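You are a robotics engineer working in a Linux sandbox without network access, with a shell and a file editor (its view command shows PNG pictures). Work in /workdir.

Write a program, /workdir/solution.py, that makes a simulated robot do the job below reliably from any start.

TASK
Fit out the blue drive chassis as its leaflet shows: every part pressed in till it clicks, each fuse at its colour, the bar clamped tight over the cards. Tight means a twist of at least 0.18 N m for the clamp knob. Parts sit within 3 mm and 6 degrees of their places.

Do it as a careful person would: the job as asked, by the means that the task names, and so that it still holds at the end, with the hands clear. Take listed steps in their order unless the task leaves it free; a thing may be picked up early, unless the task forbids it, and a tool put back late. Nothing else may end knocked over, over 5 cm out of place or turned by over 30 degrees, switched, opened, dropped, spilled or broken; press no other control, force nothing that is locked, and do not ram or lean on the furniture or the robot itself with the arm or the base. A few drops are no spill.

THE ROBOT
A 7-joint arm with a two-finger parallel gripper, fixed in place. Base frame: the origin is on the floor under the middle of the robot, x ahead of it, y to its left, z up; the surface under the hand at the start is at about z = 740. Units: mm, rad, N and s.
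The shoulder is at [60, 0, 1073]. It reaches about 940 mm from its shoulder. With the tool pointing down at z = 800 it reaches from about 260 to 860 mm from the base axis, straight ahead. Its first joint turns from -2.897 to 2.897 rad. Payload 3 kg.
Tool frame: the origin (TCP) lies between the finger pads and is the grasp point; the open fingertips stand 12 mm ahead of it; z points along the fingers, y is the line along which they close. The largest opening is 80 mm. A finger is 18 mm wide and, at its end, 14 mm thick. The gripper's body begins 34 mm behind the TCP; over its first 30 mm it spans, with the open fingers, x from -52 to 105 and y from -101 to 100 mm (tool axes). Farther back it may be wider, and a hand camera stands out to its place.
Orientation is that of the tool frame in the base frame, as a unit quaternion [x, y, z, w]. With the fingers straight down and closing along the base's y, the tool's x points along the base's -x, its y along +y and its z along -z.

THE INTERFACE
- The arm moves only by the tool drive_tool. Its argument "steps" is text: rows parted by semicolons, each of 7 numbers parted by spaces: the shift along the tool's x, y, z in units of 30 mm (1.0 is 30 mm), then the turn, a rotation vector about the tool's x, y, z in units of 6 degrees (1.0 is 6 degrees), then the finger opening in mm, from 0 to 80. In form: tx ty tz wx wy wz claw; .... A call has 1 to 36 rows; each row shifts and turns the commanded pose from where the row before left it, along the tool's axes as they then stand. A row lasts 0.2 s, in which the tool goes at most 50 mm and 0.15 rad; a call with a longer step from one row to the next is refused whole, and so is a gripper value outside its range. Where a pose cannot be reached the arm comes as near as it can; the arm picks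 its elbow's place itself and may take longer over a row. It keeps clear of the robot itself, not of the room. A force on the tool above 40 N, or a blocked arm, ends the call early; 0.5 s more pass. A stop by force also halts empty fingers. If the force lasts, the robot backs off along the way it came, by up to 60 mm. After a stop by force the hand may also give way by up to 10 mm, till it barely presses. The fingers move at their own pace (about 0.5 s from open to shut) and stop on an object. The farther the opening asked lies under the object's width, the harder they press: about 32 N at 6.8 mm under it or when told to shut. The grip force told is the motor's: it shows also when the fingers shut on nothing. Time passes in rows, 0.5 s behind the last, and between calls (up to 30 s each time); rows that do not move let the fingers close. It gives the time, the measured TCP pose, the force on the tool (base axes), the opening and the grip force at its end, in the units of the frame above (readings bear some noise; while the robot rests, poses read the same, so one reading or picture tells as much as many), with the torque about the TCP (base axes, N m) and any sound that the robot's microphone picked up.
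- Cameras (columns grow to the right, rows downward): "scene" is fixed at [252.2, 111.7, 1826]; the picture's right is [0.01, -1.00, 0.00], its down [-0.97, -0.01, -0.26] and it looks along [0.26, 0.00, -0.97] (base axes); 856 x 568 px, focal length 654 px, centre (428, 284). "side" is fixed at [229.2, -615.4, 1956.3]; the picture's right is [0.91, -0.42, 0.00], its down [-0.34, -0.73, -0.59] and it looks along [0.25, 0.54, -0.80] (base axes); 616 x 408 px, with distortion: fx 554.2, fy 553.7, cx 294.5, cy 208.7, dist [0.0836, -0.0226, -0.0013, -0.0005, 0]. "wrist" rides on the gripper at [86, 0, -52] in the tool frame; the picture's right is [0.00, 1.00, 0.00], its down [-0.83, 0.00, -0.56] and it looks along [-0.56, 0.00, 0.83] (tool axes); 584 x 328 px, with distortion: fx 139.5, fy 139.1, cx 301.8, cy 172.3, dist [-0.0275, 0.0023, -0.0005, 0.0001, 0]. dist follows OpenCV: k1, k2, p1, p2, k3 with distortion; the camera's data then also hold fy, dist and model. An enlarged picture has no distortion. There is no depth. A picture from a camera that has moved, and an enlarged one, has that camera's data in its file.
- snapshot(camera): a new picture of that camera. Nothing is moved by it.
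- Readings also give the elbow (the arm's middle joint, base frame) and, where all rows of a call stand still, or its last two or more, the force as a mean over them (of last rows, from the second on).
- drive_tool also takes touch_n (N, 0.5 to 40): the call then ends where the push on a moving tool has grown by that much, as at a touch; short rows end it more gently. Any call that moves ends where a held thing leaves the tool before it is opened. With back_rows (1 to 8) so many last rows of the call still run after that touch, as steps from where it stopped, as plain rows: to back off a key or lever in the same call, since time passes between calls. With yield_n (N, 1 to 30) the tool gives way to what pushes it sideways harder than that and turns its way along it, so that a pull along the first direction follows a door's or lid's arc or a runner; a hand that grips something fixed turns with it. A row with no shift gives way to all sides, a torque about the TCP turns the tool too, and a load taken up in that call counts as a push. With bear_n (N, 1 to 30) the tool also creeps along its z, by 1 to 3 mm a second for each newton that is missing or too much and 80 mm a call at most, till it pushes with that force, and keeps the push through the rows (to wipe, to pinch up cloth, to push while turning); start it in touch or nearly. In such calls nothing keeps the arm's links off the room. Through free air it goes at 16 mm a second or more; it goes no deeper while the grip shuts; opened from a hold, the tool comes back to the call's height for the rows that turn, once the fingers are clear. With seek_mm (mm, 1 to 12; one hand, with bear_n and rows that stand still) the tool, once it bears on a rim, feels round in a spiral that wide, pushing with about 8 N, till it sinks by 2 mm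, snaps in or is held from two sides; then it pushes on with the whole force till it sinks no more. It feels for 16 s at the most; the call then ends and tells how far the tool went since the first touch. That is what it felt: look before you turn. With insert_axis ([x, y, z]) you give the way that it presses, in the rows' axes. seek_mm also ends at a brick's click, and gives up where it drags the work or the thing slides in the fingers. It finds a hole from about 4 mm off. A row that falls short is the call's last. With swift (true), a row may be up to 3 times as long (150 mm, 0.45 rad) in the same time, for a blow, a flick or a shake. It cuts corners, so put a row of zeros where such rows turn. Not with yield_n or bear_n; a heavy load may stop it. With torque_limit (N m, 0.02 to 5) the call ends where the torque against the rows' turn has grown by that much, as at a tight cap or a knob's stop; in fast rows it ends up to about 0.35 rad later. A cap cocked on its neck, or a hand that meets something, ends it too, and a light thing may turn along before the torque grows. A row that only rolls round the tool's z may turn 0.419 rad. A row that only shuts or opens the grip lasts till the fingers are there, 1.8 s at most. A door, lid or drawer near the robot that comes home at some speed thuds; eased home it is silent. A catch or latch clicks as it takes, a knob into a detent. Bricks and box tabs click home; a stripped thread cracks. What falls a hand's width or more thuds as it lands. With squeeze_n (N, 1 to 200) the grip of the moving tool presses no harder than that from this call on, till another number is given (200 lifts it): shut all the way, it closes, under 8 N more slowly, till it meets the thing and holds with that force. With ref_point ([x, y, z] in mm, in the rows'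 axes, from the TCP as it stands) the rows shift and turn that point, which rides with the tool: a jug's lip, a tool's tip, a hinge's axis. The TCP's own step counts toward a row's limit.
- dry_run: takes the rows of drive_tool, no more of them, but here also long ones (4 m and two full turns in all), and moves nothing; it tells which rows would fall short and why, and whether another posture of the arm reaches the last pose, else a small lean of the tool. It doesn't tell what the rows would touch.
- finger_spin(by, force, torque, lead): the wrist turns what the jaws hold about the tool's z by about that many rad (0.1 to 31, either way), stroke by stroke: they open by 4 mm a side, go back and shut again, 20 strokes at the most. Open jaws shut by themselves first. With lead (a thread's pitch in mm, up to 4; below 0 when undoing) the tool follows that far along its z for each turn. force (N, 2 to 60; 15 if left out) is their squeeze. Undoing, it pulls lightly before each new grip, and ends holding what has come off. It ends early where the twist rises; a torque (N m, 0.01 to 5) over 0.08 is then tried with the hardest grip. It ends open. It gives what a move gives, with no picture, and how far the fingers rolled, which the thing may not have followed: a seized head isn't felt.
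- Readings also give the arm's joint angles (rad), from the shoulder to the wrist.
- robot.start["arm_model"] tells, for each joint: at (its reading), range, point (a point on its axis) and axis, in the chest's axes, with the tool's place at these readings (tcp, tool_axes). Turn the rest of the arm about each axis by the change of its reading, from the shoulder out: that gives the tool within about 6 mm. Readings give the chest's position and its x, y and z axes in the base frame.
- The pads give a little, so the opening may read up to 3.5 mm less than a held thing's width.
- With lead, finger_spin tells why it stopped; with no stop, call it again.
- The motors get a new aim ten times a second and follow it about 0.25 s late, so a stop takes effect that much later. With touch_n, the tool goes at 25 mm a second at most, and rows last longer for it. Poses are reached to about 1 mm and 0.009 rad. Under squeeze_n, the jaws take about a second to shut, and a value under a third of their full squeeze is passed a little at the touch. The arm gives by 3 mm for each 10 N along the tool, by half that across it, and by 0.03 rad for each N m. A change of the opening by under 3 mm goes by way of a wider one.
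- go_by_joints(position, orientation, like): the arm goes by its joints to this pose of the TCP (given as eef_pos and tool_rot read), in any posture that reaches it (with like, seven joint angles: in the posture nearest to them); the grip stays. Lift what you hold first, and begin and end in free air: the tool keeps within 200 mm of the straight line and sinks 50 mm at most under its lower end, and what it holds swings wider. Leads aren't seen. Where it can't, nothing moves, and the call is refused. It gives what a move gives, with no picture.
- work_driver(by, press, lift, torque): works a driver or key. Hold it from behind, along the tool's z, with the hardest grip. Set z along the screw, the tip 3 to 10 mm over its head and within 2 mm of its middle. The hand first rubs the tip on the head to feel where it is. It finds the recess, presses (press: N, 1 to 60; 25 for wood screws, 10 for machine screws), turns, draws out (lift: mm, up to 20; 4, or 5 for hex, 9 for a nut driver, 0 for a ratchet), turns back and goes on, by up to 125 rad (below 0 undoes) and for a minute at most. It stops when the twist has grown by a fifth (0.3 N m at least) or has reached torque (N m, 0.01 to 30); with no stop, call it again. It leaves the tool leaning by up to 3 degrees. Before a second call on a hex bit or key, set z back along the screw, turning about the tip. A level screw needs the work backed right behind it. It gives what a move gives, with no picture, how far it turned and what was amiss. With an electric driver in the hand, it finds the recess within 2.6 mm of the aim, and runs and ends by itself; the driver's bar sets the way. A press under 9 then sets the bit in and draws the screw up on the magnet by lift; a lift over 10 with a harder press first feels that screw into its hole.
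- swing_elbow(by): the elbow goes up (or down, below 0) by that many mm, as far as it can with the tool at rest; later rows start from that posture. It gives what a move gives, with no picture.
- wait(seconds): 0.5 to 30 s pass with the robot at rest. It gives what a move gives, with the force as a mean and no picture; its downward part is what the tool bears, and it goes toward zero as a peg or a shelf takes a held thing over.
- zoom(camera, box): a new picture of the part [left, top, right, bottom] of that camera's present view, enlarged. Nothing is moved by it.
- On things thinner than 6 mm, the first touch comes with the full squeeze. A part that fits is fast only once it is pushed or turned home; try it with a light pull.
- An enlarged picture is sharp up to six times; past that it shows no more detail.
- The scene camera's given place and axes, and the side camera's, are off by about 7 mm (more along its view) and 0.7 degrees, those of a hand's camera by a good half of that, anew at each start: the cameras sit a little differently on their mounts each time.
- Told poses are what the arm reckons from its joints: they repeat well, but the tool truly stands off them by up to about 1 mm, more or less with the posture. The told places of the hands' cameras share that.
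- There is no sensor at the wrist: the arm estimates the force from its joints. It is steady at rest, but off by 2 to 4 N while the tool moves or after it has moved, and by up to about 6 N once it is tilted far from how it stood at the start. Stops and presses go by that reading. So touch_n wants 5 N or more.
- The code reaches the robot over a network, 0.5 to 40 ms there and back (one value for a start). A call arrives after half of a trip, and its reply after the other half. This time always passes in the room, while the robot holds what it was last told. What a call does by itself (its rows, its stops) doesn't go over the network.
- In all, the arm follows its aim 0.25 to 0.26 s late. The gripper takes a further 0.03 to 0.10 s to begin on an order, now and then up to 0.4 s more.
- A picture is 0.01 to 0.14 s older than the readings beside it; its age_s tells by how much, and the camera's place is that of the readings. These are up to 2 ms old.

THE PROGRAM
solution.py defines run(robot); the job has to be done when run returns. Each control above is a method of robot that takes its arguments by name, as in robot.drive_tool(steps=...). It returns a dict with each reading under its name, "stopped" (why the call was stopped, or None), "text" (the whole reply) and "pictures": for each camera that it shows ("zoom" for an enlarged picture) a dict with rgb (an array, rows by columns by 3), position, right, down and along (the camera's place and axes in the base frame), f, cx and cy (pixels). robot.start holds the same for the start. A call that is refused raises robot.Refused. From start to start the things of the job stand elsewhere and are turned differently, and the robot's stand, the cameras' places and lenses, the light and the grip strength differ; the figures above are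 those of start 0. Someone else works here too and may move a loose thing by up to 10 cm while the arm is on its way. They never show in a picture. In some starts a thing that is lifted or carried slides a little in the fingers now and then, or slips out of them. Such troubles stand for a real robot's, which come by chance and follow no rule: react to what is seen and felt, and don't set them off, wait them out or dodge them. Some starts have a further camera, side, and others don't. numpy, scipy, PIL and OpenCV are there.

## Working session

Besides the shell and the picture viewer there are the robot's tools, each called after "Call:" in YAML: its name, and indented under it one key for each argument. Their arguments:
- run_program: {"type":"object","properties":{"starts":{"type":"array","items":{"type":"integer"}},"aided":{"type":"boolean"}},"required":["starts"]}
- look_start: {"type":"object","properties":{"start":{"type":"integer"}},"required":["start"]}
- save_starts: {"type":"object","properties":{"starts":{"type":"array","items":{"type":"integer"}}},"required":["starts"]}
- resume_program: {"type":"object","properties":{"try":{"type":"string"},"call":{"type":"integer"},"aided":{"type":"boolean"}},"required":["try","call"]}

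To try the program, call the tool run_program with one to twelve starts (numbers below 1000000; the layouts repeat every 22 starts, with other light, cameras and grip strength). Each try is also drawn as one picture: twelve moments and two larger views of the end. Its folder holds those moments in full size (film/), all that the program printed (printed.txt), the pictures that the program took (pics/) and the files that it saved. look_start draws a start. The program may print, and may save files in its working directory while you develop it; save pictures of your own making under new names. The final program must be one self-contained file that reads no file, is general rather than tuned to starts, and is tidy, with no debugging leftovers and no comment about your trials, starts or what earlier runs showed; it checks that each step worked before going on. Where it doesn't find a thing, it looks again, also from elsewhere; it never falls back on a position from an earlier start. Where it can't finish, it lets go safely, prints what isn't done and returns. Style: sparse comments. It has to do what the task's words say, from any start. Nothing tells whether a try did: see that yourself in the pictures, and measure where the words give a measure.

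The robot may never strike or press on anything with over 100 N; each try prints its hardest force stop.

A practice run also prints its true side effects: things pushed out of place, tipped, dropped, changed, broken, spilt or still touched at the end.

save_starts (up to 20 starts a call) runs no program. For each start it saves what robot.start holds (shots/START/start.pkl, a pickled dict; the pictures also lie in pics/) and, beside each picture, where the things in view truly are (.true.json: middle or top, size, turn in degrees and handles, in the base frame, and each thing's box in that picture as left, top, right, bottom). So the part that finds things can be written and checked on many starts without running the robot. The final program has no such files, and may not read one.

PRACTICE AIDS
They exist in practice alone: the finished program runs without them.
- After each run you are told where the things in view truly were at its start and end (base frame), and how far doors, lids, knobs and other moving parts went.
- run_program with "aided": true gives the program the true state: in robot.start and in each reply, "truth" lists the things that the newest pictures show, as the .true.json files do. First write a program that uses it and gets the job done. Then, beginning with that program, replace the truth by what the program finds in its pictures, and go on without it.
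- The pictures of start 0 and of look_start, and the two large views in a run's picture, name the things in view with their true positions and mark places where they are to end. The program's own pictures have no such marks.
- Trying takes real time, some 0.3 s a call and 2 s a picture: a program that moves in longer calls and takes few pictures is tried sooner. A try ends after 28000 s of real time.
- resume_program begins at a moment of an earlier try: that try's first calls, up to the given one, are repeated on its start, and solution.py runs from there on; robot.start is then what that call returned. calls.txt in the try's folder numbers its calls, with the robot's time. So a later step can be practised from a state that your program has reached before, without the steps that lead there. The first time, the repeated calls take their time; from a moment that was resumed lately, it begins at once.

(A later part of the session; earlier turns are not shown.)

View /workdir/pics/a.png

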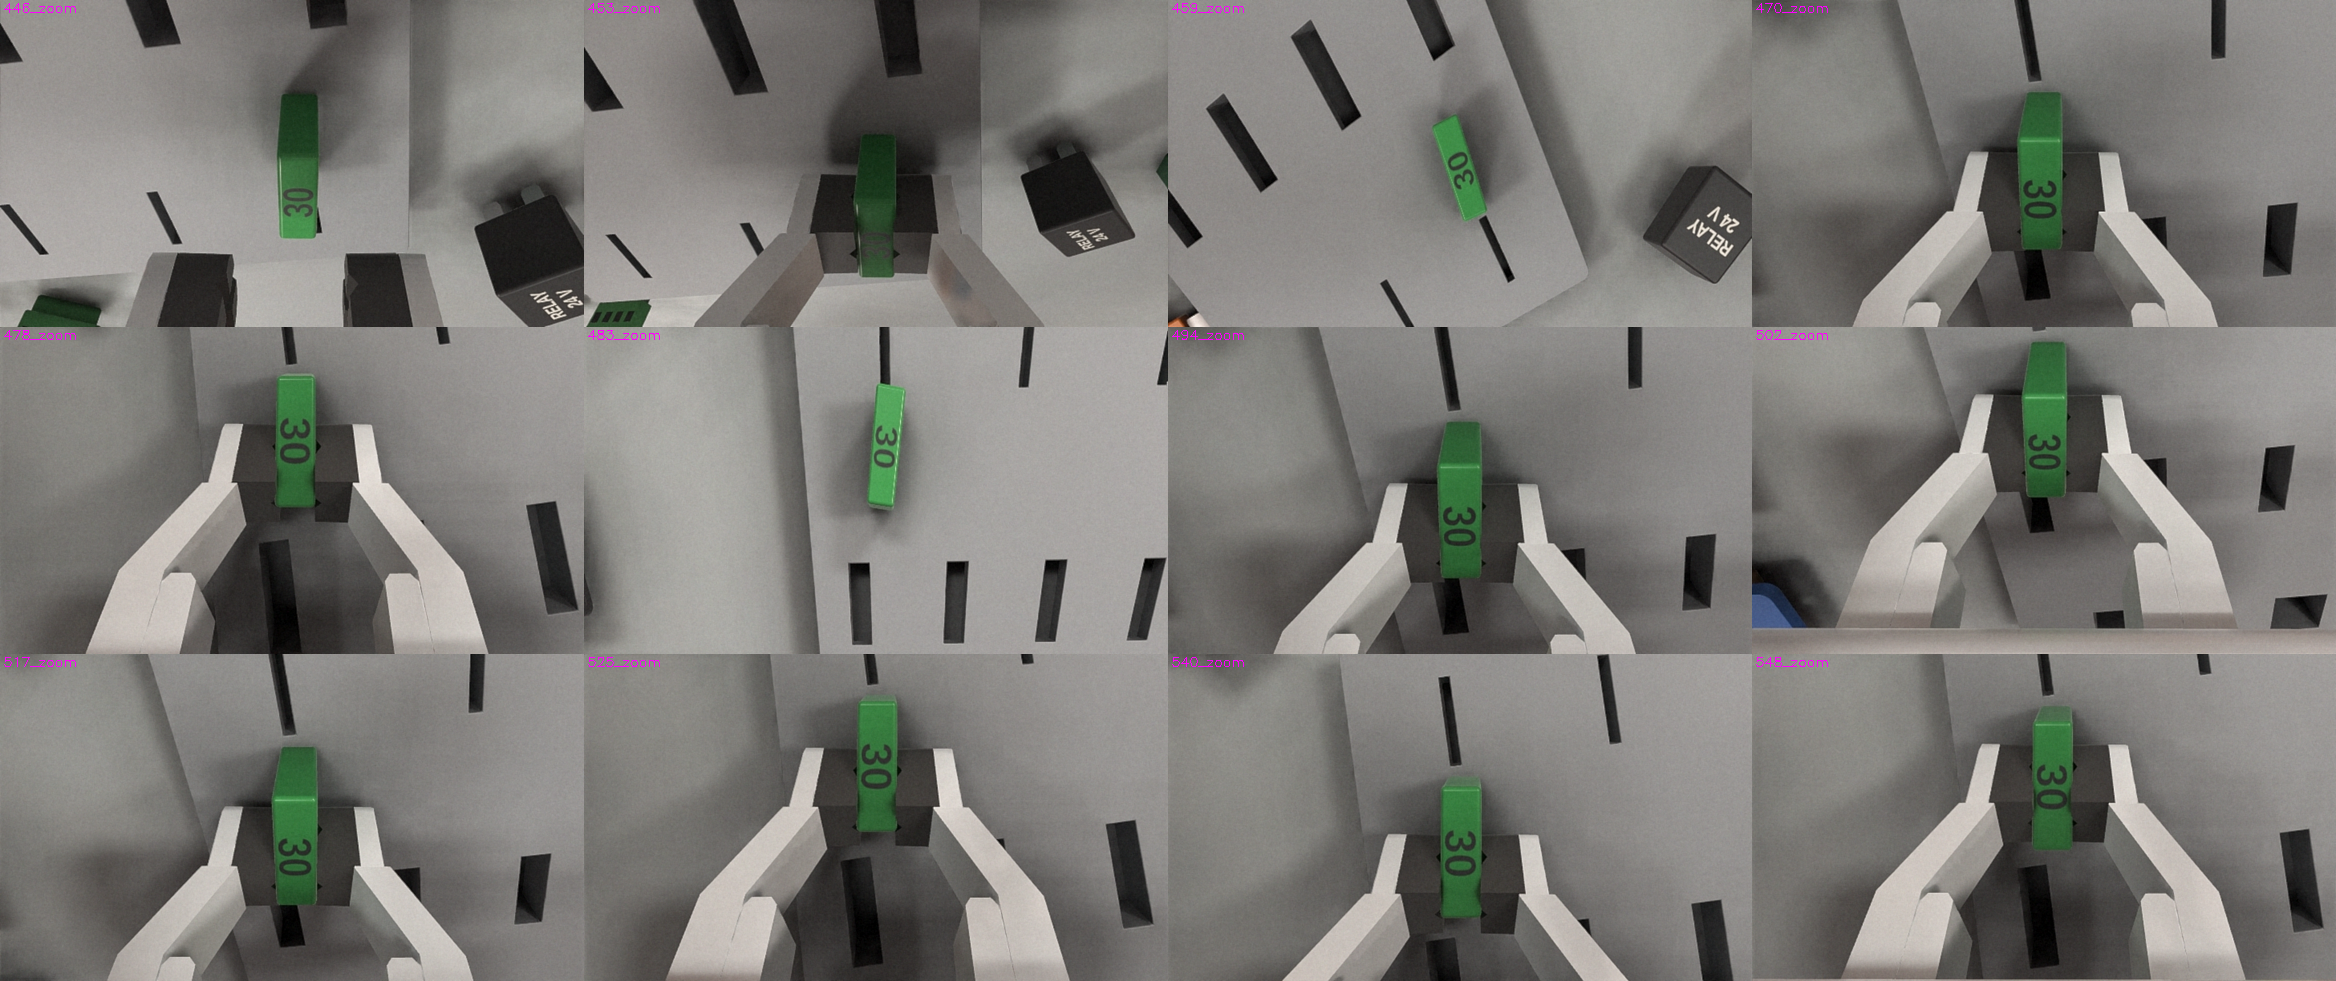

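```bash
cd /workdir && ls dev | tr '\n' ' '; for r in 025 026 027 028 029 030 031 032 033 034 035; do echo "=== $r"; awk '/^def run\(robot\)/{n++} n>=2' runs/${r}_start61/solution.py | head -60 | grep -v "^\s*$" | cut -c1-170 | tail -28; tail -4 runs/${r}_start61/printed.txt | cut -c1-200; done 2>&1 | head -330
```

```text
bak base0.py ch.pkl ch3.pkl coarse.pkl coarse.py collect.py e1.py e2.py e20.py e21.py e22.py e3.py edit.py fix.pkl hand.pkl hand_data.py hand_r.pkl hand_r2.pkl hand_r4.pkl lay.py lg.py loc.pkl m1.py m_ch.py m_ch2.py m_ch3.py m_hand.py m_pad.py m_parts.py m_rib.py meas.py mk_hand.py off.py ortho.py q3.py q4.py q5.py q6.py re_clutter.py rs.py s1.py s2.py s3.py scene0.log scene0.pkl scene1.log scene1.pkl scene10.log scene10.pkl scene11.log scene11.pkl scene12.log scene12.pkl scene13.log scene13.pkl scene14.log scene14.pkl scene15.log scene15.pkl scene16.log scene16.pkl scene17.log scene17.pkl scene18.log scene18.pkl scene19.log scene19.pkl scene2.log scene2.pkl scene20.log scene20.pkl scene21.log scene21.pkl scene3.log scene3.pkl scene4.log scene4.pkl scene5.log scene5.pkl scene6.log scene6.pkl scene7.log scene7.pkl scene8.log scene8.pkl scene9.log scene9.pkl sfm.py sol.py src_036 src_before_0216 src_before_branch src_before_fix19 src_before_plates src_before_pocket src_before_rock src_before_roll t_blob.py t_cal.py t_drop.py t_fix.py t_hand.py t_hand2.py t_hand3.py t_hand4.py t_hand5.py t_ins.py t_k.py t_loc.py t_moved.py t_plan.py t_q.py t_stock.out t_stock.py t_stroke.py t_sym.py t_w.py tile.py util.py v005.pkl v1.py v2.py v3.py v4.py v_a.py v_b.py v_c.py v_cards.py v_g.py v_hand.py v_hand2.py v_k.py v_loc.py x_knob.py x_mirror.py x_rock.py === 025
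def run(robot):
    st = pickle.load(open('/workdir/runs/024_start61/state.pkl', 'rb'))
    now = robot.start
    robot.start = pickle.load(open('/workdir/shots/17/start.pkl', 'rb'))
    job = Job(robot); arm, sc = job.arm, job.scene
    arm.reading = now; arm.aim = arm.tool; arm.opening = 0
    arm.set_frame(st['frame'], st['lens'])
    sc.clutter[:] = 0
    sc.fixtures['tray'] = (TRAY, shift(-27, -262.6, -.3))
    part = Part(FUSES[2], shift(-122.5, -218.3, 28.94 + 10.75) @ turn(Z, -.5))
    sc.parts.append(part)
    part.grasp = inv(part.T) @ arm.tool
    job.cell.load, job.hand.origin = part, arm.tool
    try:
        start = arm.aim
        foot = part.T @ shift(14.4, 0, -21.5)
        for angle in range(5, 51, 5):
            T = foot @ turn(Y, angle) @ inv(foot) @ start
            st = arm.drive([T] * 3)
            note(angle, arm.reading["ft_torque"], st)
            if angle % 10 == 0: arm.photograph(part.middle, 2.6)
            if st: break
        arm.nudge(15 * Z, 3)
        arm.drive([arm.aim] * 3)
        arm.photograph(part.middle, 2)
    except Exception: traceback.print_exc()
    print("\n".join(l[:150] for l in LOG))
524.2 [-103.04 -218.62   40.57] tilt [ 0.58 44.32] yaw -0.5 err [ 0.09  0.15 -0.24] F [0.2, 1.6, -2.1] Tz 0.16 w 8.2 38.1 q [-0.063, 0.953, -0.192, 1.
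# 50 [-0.16, -0.12, 0.16] None
526.0 [-103.36 -218.62   55.17] tilt [ 0.65 44.58] yaw -0.4 err [-0.24  0.15 -0.64] F [1.3, 0.4, -2.4] Tz 0.02 w 8.2 38.5 q [-0.059, 0.927, -0.194, 1.
527.0 [-103.16 -218.62   55.67] tilt [ 0.65 44.58] yaw -0.4 err [-0.04  0.15 -0.14] F [1.5, 1.0, -2.1] Tz 0.05 w 8.2 37.8 q [-0.059, 0.927, -0.194, 1.
=== 026
def run(robot):
    st = pickle.load(open('/workdir/runs/024_start61/state.pkl', 'rb'))
    now = robot.start
    robot.start = pickle.load(open('/workdir/shots/17/start.pkl', 'rb'))
    job = Job(robot); arm, sc = job.arm, job.scene
    arm.reading = now; arm.aim = arm.tool; arm.opening = 0
    arm.mount = st['mount']
    arm.set_frame(st['frame'], st['lens'])
    sc.clutter[:] = 0
    sc.fixtures['tray'] = (TRAY, shift(-27, -262.6, -.3))
    sc.parts = [Part(k, T, 1, True) for k, T in SEATS[:7]]
    part = Part(FUSES[2], shift(-122.5, -218.3, 28.94 + 10.75) @ turn(Z, -.5))
    sc.parts.append(part)
    part.grasp = inv(part.T) @ arm.tool
    job.cell.load, job.hand.origin = part, arm.tool
    try:
        note("clarity", job.hand.lift(part))
    except Exception: traceback.print_exc()
    job.cell.views(part.middle)
    print("\n".join(l[:130] for l in LOG))
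531.7 [ -97.88 -218.42   69.38] tilt [ 0.61 49.96] yaw -0.8 err [ 1.15 -0.09  0.44] F [0.4, 1.5, -1.2] Tz -0.08 w 18.3 0.0 q [-0.0
534.1 [  -2.7  -219.7   211.02] tilt [-0.23  0.14] yaw -0.3 err [ 0.46 -0.45  0.95] F [-0.6, 2.2, -0.4] Tz -0.22 w 79.6 0.0 q [-0.
535.9 [-117.99 -281.01  173.45] tilt [-0.23  0.14] yaw -0.3 err [-0.13  0.37 -0.28] F [-0.8, 2.0, -0.5] Tz -0.15 w 79.6 0.1 q [-0.
537.8 [ -83.79 -154.94  173.81] tilt [ 0.22 -0.15] yaw -30.3 err [0.68 0.02 0.08] F [-0.7, 1.8, -0.5] Tz -0.2 w 79.6 0.1 q [0.103,
=== 027
def run(robot):
    st = pickle.load(open('/workdir/runs/024_start61/state.pkl', 'rb'))
    now = robot.start
    robot.start = pickle.load(open('/workdir/shots/17/start.pkl', 'rb'))
    job = Job(robot); arm, sc = job.arm, job.scene
    arm.reading = now; arm.aim = arm.tool; arm.opening = 0
    arm.mount = st['mount']
    arm.set_frame(st['frame'], st['lens'])
    sc.clutter[:] = 0
    sc.fixtures['tray'] = (TRAY, shift(-27, -262.6, -.3))
    sc.parts = [Part(k, T, 1, True) for k, T in SEATS[:7]]
    part = Part(FUSES[2], shift(-122.5, -218.3, 28.94 + 10.75) @ turn(Z, -.5))
    sc.parts.append(part)
    part.grasp = inv(part.T) @ arm.tool
    job.cell.load, job.hand.origin = part, arm.tool
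    try:
        note("clarity", job.hand.lift(part))
    except Exception: traceback.print_exc()
    job.cell.views(part.middle)
    print("\n".join(l[:130] for l in LOG))
543.2 [ -90.37 -219.03   63.39] tilt [ 0.59 34.97] yaw -1.1 err [ 0.23 -0.21  0.66] F [0.3, 1.4, -0.9] Tz 0.01 w 19.1 0.0 q [-0.00
545.3 [  -3.3  -220.2   210.52] tilt [ 0.   -0.09] yaw -0.3 err [-0.44 -0.55  0.45] F [-0.6, 0.6, 0.9] Tz -0.17 w 80.0 0.1 q [-0.0
547.0 [-117.89 -281.71  173.85] tilt [ 0.   -0.09] yaw -0.3 err [-0.33  0.07  0.12] F [-0.6, 0.9, -0.5] Tz -0.18 w 80.0 0.0 q [-0.
549.0 [ -83.99 -155.44  173.71] tilt [-0.3   0.11] yaw -30.2 err [ 0.18 -0.08 -0.02] F [-0.6, 2.2, 0.8] Tz -0.2 w 80.0 0.1 q [0.14
=== 028
def run(robot):
    st = pickle.load(open('/workdir/runs/024_start61/state.pkl', 'rb'))
    now = robot.start
    robot.start = pickle.load(open('/workdir/shots/17/start.pkl', 'rb'))
    job = Job(robot); arm, sc = job.arm, job.scene
    arm.reading = now; arm.aim = arm.tool; arm.opening = 0
    arm.mount = st['mount']
    arm.set_frame(st['frame'], st['lens'])
    sc.clutter[:] = 0
    sc.fixtures['tray'] = (TRAY, shift(-27, -262.6, -.3))
    sc.parts = [Part(k, T, 1, True) for k, T in SEATS[:7]]
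    part = Part(FUSES[2], shift(-122.5, -218.3, 28.94 + 10.75) @ turn(Z, -.5))
    sc.parts.append(part)
    part.grasp = inv(part.T) @ arm.tool
    job.cell.load, job.hand.origin = part, arm.tool
    try:
        note("clarity", job.hand.lift(part))
        job.hand.take(part, job.planner.by_ends(part))
        job.hand.lever(part)
        note("clarity", job.hand.lift(part))
        note("delivered", job.deliver(part, SEATS[7][1]), arm.snapped)
    except Exception: traceback.print_exc()
    print("\n".join(l[:130] for l in LOG))
# missed pocket 5
576.6 [ -23.73 -325.68   44.29] tilt [-1.94 -0.08] yaw -90.0 err [ 0.15 -0.45  0.1 ] F [-0.2, 0.9, 0.9] Tz -0.04 w 40.2 0.1 q [-0.
577.9 [ -24.56 -325.28   64.98] tilt [-1.94 -0.08] yaw -90.0 err [-0.65 -0.05 -0.44] F [-1.2, 1.1, 0.4] Tz -0.21 w 40.2 0.0 q [-0.
# delivered False False
=== 029
def run(robot):
    st = pickle.load(open('/workdir/runs/024_start61/state.pkl', 'rb'))
    now = robot.start
    robot.start = pickle.load(open('/workdir/shots/17/start.pkl', 'rb'))
    job = Job(robot); arm, sc = job.arm, job.scene
    arm.reading = now; arm.aim = arm.tool; arm.opening = 0
    arm.mount = st['mount']
    arm.set_frame(st['frame'], st['lens'])
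    sc.clutter[:] = 0
    sc.fixtures['tray'] = (TRAY, shift(-27, -262.6, -.3))
    sc.parts = [Part(k, T, 1, True) for k, T in SEATS[:7]]
    sc.parts += [Part(BLOCK, shift(-162, -292, 28) @ turn(Z, 34), 1), Part(BAR, shift(-145, -20, 20) @ turn(Z, 94), 1), Part(BLOCK, shift(-61, -170, 28) @ turn(Z, 34), 1)
    part = Part(FUSES[2], shift(-122.5, -218.3, 28.94 + 10.75) @ turn(Z, -.5))
    sc.parts.append(part)
    part.grasp = inv(part.T) @ arm.tool
    job.cell.load, job.hand.origin = part, arm.tool
    try:
        note("clarity", job.hand.lift(part))
    except Trouble as t: print(t)
    sc.parts.remove(part)
    p = job.finder.examine(part.middle + (10, 0, 0), [part.kind])
    note(p.middle, p.T[2, :3], lean(p.T), p.merit)
    print("\n".join(l[:130] for l in LOG))
550.8 [-111.96 -256.02  169.66] tilt [-0.24 -0.17] yaw 89.8 err [-0.44 -0.35 -0.42] F [-0.2, 1.5, -0.3] Tz -0.23 w 80.0 0.1 q [-0.
553.6 [-160.6  -175.68  169.99] tilt [-0.08 -0.23] yaw 29.9 err [ 0.38 -0.05 -0.08] F [-0.7, 1.1, -1.3] Tz -0.08 w 80.0 0.1 q [-0.
# examine [-112.42 -218.3    29.66] [('orange fuse', np.float64(0.89), np.float64(0.27))] [4, 6, 5]
# [-111.63 -216.38   33.2 ] [ 0.44 -0.01  0.9 ] 26.27 0.89
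=== 030
def run(robot):
    st = pickle.load(open('/workdir/runs/024_start61/state.pkl', 'rb'))
    now = robot.start
    robot.start = pickle.load(open('/workdir/shots/17/start.pkl', 'rb'))
    job = Job(robot); arm, sc = job.arm, job.scene
    arm.reading = now; arm.aim = arm.tool; arm.opening = 0
    arm.mount = st['mount']
    arm.set_frame(st['frame'], st['lens'])
    sc.clutter[:] = 0
    sc.fixtures['tray'] = (TRAY, shift(-27, -262.6, -.3))
    sc.parts = [Part(k, T, 1, True) for k, T in SEATS[:7]]
    sc.parts += [Part(BLOCK, shift(-162, -292, 28) @ turn(Z, 34), 1), Part(BAR, shift(-145, -20, 20) @ turn(Z, 94), 1), Part(BLOCK, shift(-61, -170, 28) @ turn(Z, 34), 1)
    part = Part(FUSES[2], shift(-122.5, -218.3, 28.94 + 10.75) @ turn(Z, -.5))
    sc.parts.append(part)
    part.grasp = inv(part.T) @ arm.tool
    job.cell.load, job.hand.origin = part, arm.tool
    try:
        note("clarity", job.hand.lift(part))
    except Trouble as t: print(t)
    sc.parts.remove(part)
    p = job.finder.examine(part.middle + (10, 0, 0), [part.kind])
    note(p.middle, p.T[2, :3], lean(p.T), p.merit)
    print("\n".join(l[:130] for l in LOG))
566.3 [-133.78 -281.2   170.12] tilt [0.12 0.03] yaw 0.1 err [-0.04 -0.15  0.06] F [0.5, 1.4, -0.4] Tz -0.16 w 80.0 0.1 q [-0.178,
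568.2 [-100.78 -154.73  170.48] tilt [ 0.25 -0.03] yaw -30.1 err [-0.43 -0.1   0.42] F [-0.1, 0.9, -0.1] Tz -0.21 w 80.0 0.1 q [0.
# examine [-113.03 -218.02   29.65] [('orange fuse', np.float64(0.08), np.float64(0.09))] [5, 7, 6]
# [ -95.92 -218.32   33.24] [ 1.   -0.   -0.05] 93.15 0.08
=== 031
def run(robot):
    st = pickle.load(open('/workdir/runs/024_start61/state.pkl', 'rb'))
    now = robot.start
    robot.start = pickle.load(open('/workdir/shots/17/start.pkl', 'rb'))
    job = Job(robot); arm, sc = job.arm, job.scene
    arm.reading = now; arm.aim = arm.tool; arm.opening = 0
    arm.mount = st['mount']
    arm.set_frame(st['frame'], st['lens'])
    sc.clutter[:] = 0
    sc.fixtures['tray'] = (TRAY, shift(-27, -262.6, -.3))
    sc.parts = [Part(k, T, 1, True) for k, T in SEATS[:7]]
    sc.parts += [Part(BLOCK, shift(-162, -292, 28) @ turn(Z, 34), 1), Part(BAR, shift(-145, -20, 20) @ turn(Z, 94), 1), Part(BLOCK, shift(-61, -170, 28) @ turn(Z, 34), 1)
    part = Part(FUSES[2], shift(-122.5, -218.3, 28.94 + 10.75) @ turn(Z, -.5))
    sc.parts.append(part)
    part.grasp = inv(part.T) @ arm.tool
    job.cell.load, job.hand.origin = part, arm.tool
    try:
        note("clarity", job.hand.lift(part))
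    except Trouble as t: print(t)
    job.finder.missing = lambda kind: int(kind is part.kind) - sum(p.kind is kind for p in sc.parts) if kind is part.kind else 0
    job.complete(7)
    open("log.txt", "w").write("\n".join(LOG))
    print("\n".join(l[:150] for l in LOG if l.startswith("#")))
# in hand 24 orange fuse [ 0.09  0.12 -0.14 -0.04 -0.01  0.02] merit 0.83 moved 0.22
# tray 0.61 0.2
# sight 25 orange fuse [-0.11  0.22  0.05  0.22  0.15  0.05] 83 0.91
# TROUBLE the orange fuse did not come free
=== 032
def run(robot):
    st = pickle.load(open('/workdir/runs/024_start61/state.pkl', 'rb'))
    now = robot.start
    robot.start = pickle.load(open('/workdir/shots/17/start.pkl', 'rb'))
    job = Job(robot); arm, sc = job.arm, job.scene
    arm.reading = now; arm.aim = arm.tool; arm.opening = 0
    arm.mount = st['mount']
    arm.set_frame(st['frame'], st['lens'])
    sc.clutter[:] = 0
    sc.fixtures['tray'] = (TRAY, shift(-27, -262.6, -.3))
    sc.parts = [Part(k, T, 1, True) for k, T in SEATS[:7]]
    sc.parts += [Part(BLOCK, shift(-162, -292, 28) @ turn(Z, 34), 1), Part(BAR, shift(-145, -20, 20) @ turn(Z, 94), 1), Part(BLOCK, shift(-61, -170, 28) @ turn(Z, 34), 1)
    part = Part(FUSES[2], shift(-122.5, -218.3, 28.94 + 10.75) @ turn(Z, -.5))
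    sc.parts.append(part)
    part.grasp = inv(part.T) @ arm.tool
    job.cell.load, job.hand.origin = part, arm.tool
    try:
        note("clarity", job.hand.lift(part))
    except Trouble as t: print(t)
    job.finder.missing = lambda kind: int(kind is part.kind) - sum(p.kind is kind for p in sc.parts) if kind is part.kind else 0
    job.complete(7)
    open("log.txt", "w").write("\n".join(LOG))
    print("\n".join(l[:150] for l in LOG if l.startswith("#")))
    part = self.fill(*SEATS[i])
  File "solution.py", line 2444, in fill
    raise Trouble("the arm keeps meeting something that it has not seen")
<run_path>.Trouble: the arm keeps meeting something that it has not seen
=== 033
def run(robot):
    st = pickle.load(open('/workdir/runs/024_start61/state.pkl', 'rb'))
    now = robot.start
    robot.start = pickle.load(open('/workdir/shots/17/start.pkl', 'rb'))
    job = Job(robot); arm, sc = job.arm, job.scene
    arm.reading = now; arm.aim = arm.tool; arm.opening = 0
    arm.mount = st['mount']
    arm.set_frame(st['frame'], st['lens'])
    sc.clutter[:] = 0
    sc.fixtures['tray'] = (TRAY, shift(-27, -262.6, -.3))
    sc.parts = [Part(k, T, 1, True) for k, T in SEATS[:7]]
    sc.parts += [Part(BLOCK, shift(-162, -292, 28) @ turn(Z, 34), 1), Part(BAR, shift(-145, -20, 20) @ turn(Z, 94), 1), Part(BLOCK, shift(-61, -170, 28) @ turn(Z, 34), 1)
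    part = Part(FUSES[2], shift(-122.5, -218.3, 28.94 + 10.75) @ turn(Z, -.5))
    sc.parts.append(part)
    part.grasp = inv(part.T) @ arm.tool
    job.cell.load, job.hand.origin = part, arm.tool
    try:
        note("clarity", job.hand.lift(part))
    except Trouble as t: print(t)
    job.finder.missing = lambda kind: int(kind is part.kind) - sum(p.kind is kind for p in sc.parts) if kind is part.kind else 0
    try:
        job.complete(7)
    except Trouble as t: print(t)
    open("log.txt", "w").write("\n".join(LOG))
    print("\n".join(l[:150] for l in LOG if l.startswith("#"))[:1500])
# in hand 0 orange fuse [ 0.01 -0.07 -0.03 -0.14 -0.72  0.  ] merit 0.74 moved 0.38
# tray 0.69 0.2
# sight 1 orange fuse [-0.42  0.03 -0.01  0.28  0.24 -0.29] 83 0.92
# arc 16
=== 034
def run(robot):
    st = pickle.load(open('/workdir/runs/024_start61/state.pkl', 'rb'))
    now = robot.start
    robot.start = pickle.load(open('/workdir/shots/17/start.pkl', 'rb'))
    job = Job(robot); arm, sc = job.arm, job.scene
    arm.reading = now; arm.aim = arm.tool; arm.opening = 0
    arm.mount = st['mount']
    arm.set_frame(st['frame'], st['lens'])
    sc.clutter[:] = 0
    sc.fixtures['tray'] = (TRAY, shift(-27, -262.6, -.3))
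    sc.parts = [Part(k, T, 1, True) for k, T in SEATS[:7]]
    sc.parts += [Part(BLOCK, shift(-162, -292, 28) @ turn(Z, 34), 1), Part(BAR, shift(-145, -20, 20) @ turn(Z, 94), 1), Part(BLOCK, shift(-61, -170, 28) @ turn(Z, 34), 1)
    part = Part(FUSES[2], shift(-122.5, -218.3, 28.94 + 10.75) @ turn(Z, -.5))
    sc.parts.append(part)
    part.grasp = inv(part.T) @ arm.tool
    job.cell.load, job.hand.origin = part, arm.tool
    try:
        note("clarity", job.hand.lift(part))
    except Trouble as t: print(t)
    job.finder.missing = lambda kind: int(kind is part.kind) - sum(p.kind is kind for p in sc.parts) if kind is part.kind else 0
    try:
        job.complete(7)
    except Trouble as t: print(t)
    open("log.txt", "w").write("\n".join(LOG))
    print("\n".join(l[:150] for l in LOG if l.startswith("#"))[:1500])
# examine [-27.76  71.73  17.74] [('orange fuse', np.float64(0.0), np.float64(0.11))] [10, 11, 12]
# examine [-48.76   5.73  57.99] [('orange fuse', np.float64(0.03), np.float64(0.18))] [10, 12, 11]
# examine [-45.76 -30.27  45.23] [('orange fuse', np.float64(0.22), np.float64(0.33))] [10, 12, 11]
# examine [-34.76 -23.82  48.6 ] [('orange fuse', np.float64(-0.08), np.float64(0.26)), ('orange fuse', np.float64(0.12),
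=== 035
def run(robot):
    st = pickle.load(open('/workdir/runs/024_start61/state.pkl', 'rb'))
    now = robot.start
    robot.start = pickle.load(open('/workdir/shots/17/start.pkl', 'rb'))
    job = Job(robot); arm, sc = job.arm, job.scene
    arm.reading = now; arm.aim = arm.tool; arm.opening = 0
    arm.mount = st['mount']
    arm.set_frame(st['frame'], st['lens'])
    sc.clutter[:] = 0
    sc.fixtures['tray'] = (TRAY, shift(-27, -262.6, -.3))
    sc.parts = [Part(k, T, 1, True) for k, T in SEATS[:7]]
    sc.parts += [Part(BLOCK, shift(-162, -292, 28) @ turn(Z, 34), 1), Part(BAR, shift(-145, -20, 20) @ turn(Z, 94), 1), Part(BLOCK, shift(-61, -170, 28) @ turn(Z, 34), 1)
    part = Part(FUSES[2], shift(-122.5, -218.3, 28.94 + 10.75) @ turn(Z, -.5))
    sc.parts.append(part)
    part.grasp = inv(part.T) @ arm.tool
    job.cell.load, job.hand.origin = part, arm.tool
    job.finder.missing = lambda kind: int(kind is part.kind) - sum(p.kind is kind for p in sc.parts) if kind is part.kind else 0
    try:
        note("clarity", job.hand.lift(part))
        job.loosen(part)
        job.complete(7)
    except Trouble as t: print(t)
    open("log.txt", "w").write("\n".join(LOG))
    print("\n".join(l[:150] for l in LOG if l.startswith("#"))[:1500])
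# tray [ -18.17 -262.92   -0.13    0.1    -0.04   -0.99] 0.83
# examine [ -82.35 -217.22   29.39] [('orange fuse', np.float64(0.78), np.float64(0.17))] [16, 18, 17]
# found orange fuse [ -82.41 -216.52   31.68] up [ 1.   -0.   -0.01] yaw -29.07 merit 0.78
# tray [ -17.58 -262.67   -0.2     0.13   -0.02   -1.01] 0.83
```

```bash
cd /workdir && cat dev/x_rock.py; cat dev/rs.py; grep -n "" runs/037_start73/calls.txt | sed -n 440,462p | cut -c1-150
```

```text
def run(robot):
    st = pickle.load(open('/workdir/runs/024_start61/state.pkl', 'rb'))
    now = robot.start
    robot.start = pickle.load(open('/workdir/shots/17/start.pkl', 'rb'))
    job = Job(robot); arm, sc = job.arm, job.scene
    arm.reading = now; arm.aim = arm.tool; arm.opening = 0
    arm.mount = st['mount']
    arm.set_frame(st['frame'], st['lens'])
    sc.clutter[:] = 0
    sc.fixtures['tray'] = (TRAY, shift(-27, -262.6, -.3))
    sc.parts = [Part(k, T, 1, True) for k, T in SEATS[:7]]
    sc.parts += [Part(BLOCK, shift(-162, -292, 28) @ turn(Z, 34), 1), Part(BAR, shift(-145, -20, 20) @ turn(Z, 94), 1), Part(BLOCK, shift(-61, -170, 28) @ turn(Z, 34), 1)]
    part = Part(FUSES[2], shift(-122.5, -218.3, 28.94 + 10.75) @ turn(Z, -.5))
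    sc.parts.append(part)
    part.grasp = inv(part.T) @ arm.tool
    job.cell.load, job.hand.origin = part, arm.tool
    job.finder.missing = lambda kind: int(kind is part.kind) - sum(p.kind is kind for p in sc.parts) if kind is part.kind else 0
    try:
        note("clarity", job.hand.lift(part))
        job.loosen(part)
        job.complete(7)
    except Trouble as t: print(t)
    open("log.txt", "w").write("\n".join(LOG))
    print("\n".join(l[:150] for l in LOG if l.startswith("#"))[:1500])
from off import *
K={k.name:k for k in CLICKING+[BAR,KNOB]}
S={'chassis':CHASSIS,'wall':WALL,'leaflet':LEAFLET,'other leaflet':LEAFLET,'tray':TRAY,'rack':RACK,'rests':RESTS,'plates':PLATES}
def job_of(run):
    d='/workdir/runs/'+run; n=int(run.split('start')[1])
    st,P=load_run(d)
    class R: start=pickle.load(open(f'/workdir/shots/{n if n<40 else n%22}/start.pkl','rb'))
    job=Job(R); job.arm.set_frame(st['frame'],st['lens']); sc=job.scene
    sc.clutter=cv2.resize(st['clutter'],Ground.SIZE[::-1],interpolation=cv2.INTER_NEAREST)
    sc.fixtures={k:(S[k],T) for k,T in st['fix'].items()}
    sc.parts=[Part(K[n],T,m) for n,T,m in st['parts']]
    return job,st,P
def show(g):
    im=np.clip(g.height*2.5,0,255).astype(np.uint8)[::-1,::-1]
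    cv2.imwrite('/workdir/pics/a.png',cv2.applyColorMap(im,cv2.COLORMAP_TURBO))
440:440 631.0 s zoom
441:441 633.0 s drive_tool
442:442 633.8 s swing_elbow
443:443 633.8 s zoom
444:444 637.4 s drive_tool
445:445 639.3 s drive_tool
446:446 640.8 s drive_tool
447:447 641.9 s drive_tool
448:448 643.4 s drive_tool
449:449 643.4 s zoom
450:450 644.5 s drive_tool
451:451 646.2 s drive_tool
452:452 648.2 s drive_tool
453:453 650.1 s drive_tool
454:454 651.7 s drive_tool
455:455 652.8 s drive_tool
456:456 653.9 s drive_tool
457:457 653.9 s zoom
458:458 655.0 s drive_tool
459:459 656.8 s drive_tool
460:460 658.8 s drive_tool
461:461 658.8 s zoom
462:462 660.6 s drive_tool
```

```bash
cd /workdir && grep -n "def lever" -A28 runs/028_start61/solution.py; grep -n "def by_ends" -A22 runs/028_start61/solution.py; cat runs/028_start61/printed.txt | cut -c1-140 | head -90; ls runs/028_start61/pics | head -40
```

```text
2182:    def lever(self, part):
2183-        """Draws a part, held by its ends, out of the tray by leaning over the fingertip that stands on the tray."""
2184-        arm, (length, _, height) = self.arm, part.kind.size
2185-        inwards = part.T[:3, 0] * np.sign(part.T[:3, 0] @ (self.scene.place_of("tray") - part.T)[:3, 3])
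2186-        fulcrum = shift(*apply(part.T, -(height + 2) * Z)) @ turn(Z, heading(inwards)) @ shift(length / 2 + 11)
2187-        arc = np.array([fulcrum @ turn(Y, angle) @ inv(fulcrum) @ arm.aim for angle in range(0, 33, 2)])
2188-        self.cell.follow([*arc[np.minimum.accumulate(self.scene.ground().palm_room(arc)) >= 0]])
2189-
2190-    def inspect(self, part):
2191-        """Measures how the part sits in the fingers. Returns the picture, how clear it is, and the change."""
2192-        kind, corners = part.kind, part.kind.shape.corners
2193-        picture = self.arm.photograph(apply(self.arm.tool @ inv(part.grasp), corners.mean(0)), 2.6 if kind in SMALL_PARTS else 1.7)
2194-        if kind is BAR:
2195-            return picture, 1, 0
2196-        merit, T = held_pose(kind, part.grasp, picture)
2197-        change = norm(apply(T, corners) - apply(picture.tool @ inv(part.grasp), corners), axis=1).max()
2198-        note("in hand", picture.number, kind.name, untwist(inv(picture.tool) @ T @ part.grasp) * (1, 1, 1, 57, 57, 57), "merit", merit, "moved", change)  #dbg
2199-        INHAND.append((picture.number, kind.name, T))  #dbg
2200-        if merit < .25:
2201-            return picture, merit, 0
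2202-        part.grasp = inv(T) @ picture.tool
2203-        return picture, merit, change
2204-
2205-    def release(self, T):
2206-        """Notes that the held part is now loose, at about this pose."""
2207-        part, self.cell.load = self.cell.load, None
2208-        part.T, part.grasp = T, None
2209-        self.scene.doubt(part)
2210-
2059:    def by_ends(self, part):
2060-        """How to take an upright part by its ends, with the fingertips at its foot."""
2061-        (length, _, height), ground = part.kind.size, self.scene.ground(part)
2062-        for yaw in (90, -90):
2063-            grasp = shift(z=12.5 - height) @ turn(Z, yaw) @ DOWN
2064-            pick = part.T @ grasp
2065-            if ground.finger_room(shift(z=2) @ pick[None], length + 8)[0] >= 0 and self.cell.can_hold(pick, ground) is not None:
2066-                return Plan(0, 0, part.T, False, grasp, pick, length, length + 8)
2067-        raise Trouble(f"there was no room to take the {part.kind.name} by its ends")
2068-
2069-    def plan(self, part, seat, turns=(0,), shunned=()):
2070-        """How to take a part and where to let it go. The closing fingers may level it, or turn it by these angles."""
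2071-        ground = self.scene.ground(part)
2072-        up = np.eye(3)[abs(part.T[2, :3]).argmax()]
2073-        levelling = swing(part.T[:3, :3] @ up * np.sign(part.T[2, :3] @ up), Z)
2074-        if part.kind in FUSES and self.scene.in_tray(part) and norm(levelling) > .17:
2075-            # Set fully upright, a fuse that has sunk into a pocket would be wedged there.
2076-            levelling = .07 * unit(levelling)
2077-        rows = []
2078-        for nudge in [np.radians(angle) * Z for angle in turns] + [levelling] * int(norm(levelling) > .03):
2079-            nudged, grasps = shift(*part.middle) @ spin(nudge) @ shift(*-part.middle) @ part.T, grasps_of(part.kind)
2080-            grasps = grasps[grasps.poses[:, :3, 2] @ nudged[2, :3] < -np.cos(np.radians(STEEPEST))]
2081-            grasps = grasps[ground.under(apply(nudged @ grasps.poses, 12 * Z)) < apply(nudged @ grasps.poses, 12 * Z)[:, 2]]
514.5 [-122.77 -217.8    58.14] tilt [ 0.32 -4.9 ] yaw -0.5 err [-0.53  0.8  -0.4 ] F [-0.5, 2.2, -4.3] Tz -0.26 w 8.2 38.2 q [-0.
515.4 [-122.47 -217.9    58.34] tilt [ 0.21 -5.24] yaw -0.4 err [-0.23  0.7  -0.2 ] F [-0.9, 1.0, -4.0] Tz -0.26 w 8.2 38.0 q [-0.
# in hand 0 orange fuse [ 0.01 -0.07 -0.06 -0.14 -0.85  0.  ] merit 0.75 moved 0.46
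# tray 0.68 0.18
517.6 [-122.64 -217.7    40.64] tilt [-0.02 -5.59] yaw -0.5 err [-0.41  0.9   0.1 ] F [-2.0, 1.7, -2.1] Tz -0.17 w 8.2 37.9 q [-0.
518.3 [-122.43 -218.3    37.04] tilt [-0.02 -5.59] yaw -0.4 err [-0.2  0.3  0.5] F [1.0, 2.3, -1.4] Tz -0.16 w 8.2 37.6 q [-0.176,
519.2 [-122.13 -218.5    36.24] tilt [-0.14 -5.13] yaw -0.5 err [ 0.1  0.1 -0.3] F [-0.3, 1.2, 0.8] Tz -0.18 w 11.3 0.1 q [-0.168,
520.7 [-122.77 -218.2    60.94] tilt [-0.14 -5.13] yaw -0.5 err [-0.54  0.36 -0.72] F [-0.4, 0.7, 0.7] Tz -0.25 w 11.3 0.0 q [-0.1
# clarity None
521.6 [-122.9  -218.4    81.24] tilt [-0.14 -5.13] yaw -0.5 err [-0.67  0.16 -0.42] F [1.1, 1.1, -0.4] Tz -0.3 w 11.3 0.1 q [-0.14
525.5 [-123.98 -217.5    70.04] tilt [-0.17 -1.06] yaw 89.1 err [-0.83  0.57 -0.28] F [0.6, 1.4, -0.3] Tz -0.06 w 37.4 0.1 q [-0.4
# sight 1 orange fuse [ 1.15  0.66 -0.11  0.41  0.24 -0.84] 96 0.92
526.3 [-121.56 -217.9    56.25] tilt [ 0.31 -1.06] yaw 88.3 err [ 0.47 -0.55  0.  ] F [0.1, 0.7, -1.0] Tz -0.11 w 37.4 0.1 q [-0.4
528.0 [-122.02 -217.1    30.94] tilt [ 0.23 -1.14] yaw 88.3 err [-0.56  0.26 -0.21] F [0.7, 0.8, -0.4] Tz -0.13 w 37.4 0.0 q [-0.4
529.1 [-121.92 -217.1    30.94] tilt [ 0.23 -1.14] yaw 88.3 err [-0.46  0.26 -0.21] F [0.8, 0.4, -0.5] Tz -0.11 w 28.5 38.1 q [-0.
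533.0 [-109.94 -217.61   44.46] tilt [ 0.76 27.98] yaw 88.6 err [ 0.14 -0.15  2.45] F [-3.9, 1.4, 6.6] Tz -0.07 w 28.9 38.1 q [-0.
533.9 [-110.25 -217.51   49.66] tilt [ 0.75 29.9 ] yaw 88.4 err [-0.22  0.   -1.69] F [1.4, 3.3, -0.1] Tz -0.11 w 28.9 38.4 q [-0.
534.8 [-110.15 -217.51   49.36] tilt [ 0.78 30.24] yaw 88.4 err [-0.12  0.   -1.99] F [-1.1, 1.9, -0.8] Tz -0.02 w 28.9 38.0 q [-0
# in hand 2 orange fuse [ 0.09 -0.05  6.17  0.02  0.61  0.  ] merit 0.37 moved 6.22
# tray 0.24 0.32
# clarity 0.37
# deliver 9.22 False [ -24.  -319.6   38.7] 0.0 0.53
544.6 [ -24.24 -320.18   56.29] tilt [-0.89  1.62] yaw -90.0 err [-0.29 -0.3  -1.38] F [0.3, -0.1, 2.4] Tz -0.05 w 28.5 37.6 q [-0
545.6 [ -24.14 -320.08   55.99] tilt [-0.89  1.45] yaw -90.0 err [-0.09 -0.1  -1.2 ] F [0.1, 0.1, 0.1] Tz -0.08 w 28.5 37.9 q [-0.
# in hand 3 orange fuse [ 0.17 -0.02  2.18  0.12  1.17 -0.08] merit 0.57 moved 2.36
# tray [-2.99 -0.17  0.02 -0.   -0.    0.01] 0.05
546.9 [ -23.83 -320.78   49.99] tilt [-0.65  1.7 ] yaw -89.9 err [ 0.22 -0.8   0.13] F [0.8, -0.9, 2.7] Tz -0.07 w 28.5 38.2 q [-0
547.6 [ -24.63 -320.18   48.58] tilt [-1.94  0.4 ] yaw -89.9 err [-0.7  -0.19 -1.27] F [-0.2, -0.2, 0.9] Tz -0.12 w 28.5 38.3 q [-
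548.3 [ -23.93 -319.78   49.19] tilt [-1.78 -0.24] yaw -90.2 err [-0.41  0.09 -1.43] F [0.7, 0.3, 0.3] Tz -0.15 w 28.5 37.7 q [-0.
549.6 [ -23.93 -320.38   44.19] tilt [-1.78 -0.24] yaw -90.4 err [-0.41 -0.51  6.37] F [0.3, 0.3, -1.0] Tz -0.17 w 28.5 37.9 q [-0
550.7 [ -23.62 -319.68   43.69] tilt [-1.7  -0.01] yaw -89.9 err [-0.1   0.19  5.87] F [0.0, 1.5, -1.1] Tz -0.2 w 28.5 38.1 q [-0.
551.8 [ -23.42 -319.58   43.19] tilt [-1.7  -0.01] yaw -89.9 err [0.1  0.29 5.37] F [0.9, 0.8, -0.6] Tz -0.19 w 28.5 37.8 q [-0.11
# missed pocket 0
552.6 [ -24.43 -319.58   49.59] tilt [-1.62 -0.41] yaw -90.2 err [-0.91  0.29 -0.27] F [-0.8, 1.9, -2.4] Tz -0.19 w 28.5 38.4 q [-
553.3 [ -24.23 -318.18   50.79] tilt [-1.54 -0.  ] yaw -90.2 err [-0.3  -0.7   0.93] F [-1.2, 1.0, -1.3] Tz -0.03 w 28.5 37.8 q [-
554.0 [ -24.33 -317.18   49.79] tilt [-1.54  0.16] yaw -90.2 err [-0.6  -0.07  0.49] F [-0.1, 0.6, -0.7] Tz -0.09 w 28.5 37.8 q [-
554.7 [ -24.23 -317.28   49.69] tilt [-1.54  0.16] yaw -90.2 err [-0.8   0.05  0.35] F [-0.1, 1.3, -0.4] Tz -0.08 w 28.5 37.8 q [-
556.0 [ -23.32 -317.78   44.29] tilt [-1.29  0.24] yaw -90.2 err [ 0.11 -0.45  7.75] F [-0.3, 1.1, 0.1] Tz -0.08 w 28.5 38.9 q [-0
557.1 [ -23.12 -317.08   43.09] tilt [-1.7   0.32] yaw -90.2 err [0.31 0.25 6.55] F [-0.5, 2.9, 1.6] Tz -0.09 w 28.5 38.0 q [-0.10
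558.3 [ -23.32 -317.08   42.99] tilt [-1.54  0.48] yaw -90.2 err [0.11 0.25 6.45] F [-1.5, 1.1, 1.3] Tz -0.08 w 28.5 38.1 q [-0.10
# missed pocket -2.5
559.0 [ -23.93 -316.98   48.69] tilt [-1.7   0.16] yaw -90.2 err [-0.5   0.35 -1.17] F [-0.1, 1.9, -1.3] Tz -0.22 w 28.5 37.8 q [-
559.7 [ -23.84 -322.38   50.29] tilt [-1.37  0.16] yaw -90.4 err [0.1  0.1  0.43] F [0.7, 1.5, -0.3] Tz -0.26 w 28.5 38.0 q [-0.11
560.4 [ -23.84 -322.38   50.39] tilt [-1.62  0.24] yaw -90.2 err [0.16 0.17 0.79] F [1.0, 0.8, 0.8] Tz -0.25 w 28.5 38.4 q [-0.11,
561.6 [ -23.83 -322.58   44.09] tilt [-1.37  0.49] yaw -90.5 err [ 0.17 -0.03  7.29] F [0.6, 1.4, -0.1] Tz -0.09 w 28.5 37.6 q [-0
562.7 [ -23.53 -322.28   44.09] tilt [-1.45  0.4 ] yaw -90.2 err [0.47 0.27 7.29] F [0.0, 2.0, 0.2] Tz -0.16 w 28.5 37.6 q [-0.113
563.8 [ -24.23 -322.18   44.09] tilt [-1.54  0.  ] yaw -90.4 err [-0.23  0.37  7.29] F [-1.4, 1.0, -0.4] Tz -0.09 w 28.5 38.0 q [-
# missed pocket 2.5
564.5 [ -24.43 -322.48   49.38] tilt [-1.86 -0.16] yaw -90.2 err [-0.44  0.07 -0.47] F [-0.5, 2.1, -2.4] Tz -0.11 w 28.5 37.9 q [-
565.2 [ -23.93 -315.58   50.29] tilt [-1.7 -0. ] yaw -90.2 err [ 0.01 -0.6   0.43] F [0.2, 0.3, 0.9] Tz -0.08 w 28.5 37.6 q [-0.09
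565.9 [ -24.13 -314.58   50.19] tilt [-1.7   0.16] yaw -90.2 err [-0.22  0.05  0.59] F [-0.6, 0.0, 0.1] Tz -0.04 w 28.5 38.4 q [-0
566.6 [ -24.13 -314.68   50.09] tilt [-1.7   0.16] yaw -90.2 err [-0.4   0.2   0.69] F [-0.2, 0.3, 0.1] Tz -0.07 w 28.5 37.8 q [-0
567.9 [ -23.32 -315.38   44.39] tilt [-1.37  0.16] yaw -90.4 err [ 0.41 -0.5   7.79] F [0.8, 0.7, -0.5] Tz -0.27 w 28.5 38.0 q [-0
569.0 [ -23.02 -315.48   43.69] tilt [-1.45  0.24] yaw -90.2 err [ 0.71 -0.6   7.09] F [0.1, 0.5, -0.2] Tz -0.2 w 28.5 37.8 q [-0.
570.1 [ -23.42 -315.08   43.69] tilt [-1.37  0.32] yaw -90.2 err [ 0.31 -0.2   7.09] F [-0.6, 1.3, 1.1] Tz -0.26 w 28.5 38.1 q [-0
# missed pocket -5
570.8 [ -24.33 -314.98   49.29] tilt [-1.62  0.08] yaw -90.2 err [-0.6  -0.1  -0.57] F [-1.4, 0.1, -2.6] Tz -0.3 w 28.5 38.4 q [-0
571.5 [ -24.04 -324.58   50.19] tilt [-1.13  0.24] yaw -90.4 err [-0.1   0.4   0.33] F [0.4, 1.0, 0.1] Tz -0.24 w 28.5 37.6 q [-0.
572.2 [ -24.04 -324.98   50.29] tilt [-1.7   0.16] yaw -90.0 err [-0.16  0.25  0.63] F [1.1, 0.6, 1.3] Tz -0.2 w 28.5 37.9 q [-0.1
573.4 [ -23.83 -325.08   44.89] tilt [-1.29  0.24] yaw -90.2 err [0.05 0.15 8.03] F [1.1, -0.1, 0.2] Tz -0.33 w 28.5 38.4 q [-0.12
574.5 [ -23.33 -324.98   44.29] tilt [-1.37  0.32] yaw -90.4 err [0.55 0.25 7.43] F [1.1, 1.2, -0.2] Tz -0.19 w 28.5 37.6 q [-0.11
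575.5 [ -23.83 -324.68   44.19] tilt [-1.61  0.41] yaw -90.5 err [0.05 0.55 7.33] F [-1.2, 2.1, 4.2] Tz -0.06 w 28.5 37.8 q [-0.11
# missed pocket 5
576.6 [ -23.73 -325.68   44.29] tilt [-1.94 -0.08] yaw -90.0 err [ 0.15 -0.45  0.1 ] F [-0.2, 0.9, 0.9] Tz -0.04 w 40.2 0.1 q [-0.
577.9 [ -24.56 -325.28   64.98] tilt [-1.94 -0.08] yaw -90.0 err [-0.65 -0.05 -0.44] F [-1.2, 1.1, 0.4] Tz -0.21 w 40.2 0.0 q [-0.
# delivered False False
404_zoom.json
404_zoom.png
411_zoom.json
411_zoom.png
418_zoom.json
418_zoom.png
422_zoom.json
422_zoom.png
```

Call:
save_starts:
  starts: [73,68]

```text
shots/73: start.pkl, pics/000_scene.true.json, pics/000_wrist.true.json, pics/000_side.true.json
shots/68: start.pkl, pics/000_scene.true.json, pics/000_wrist.true.json, pics/000_side.true.json
```

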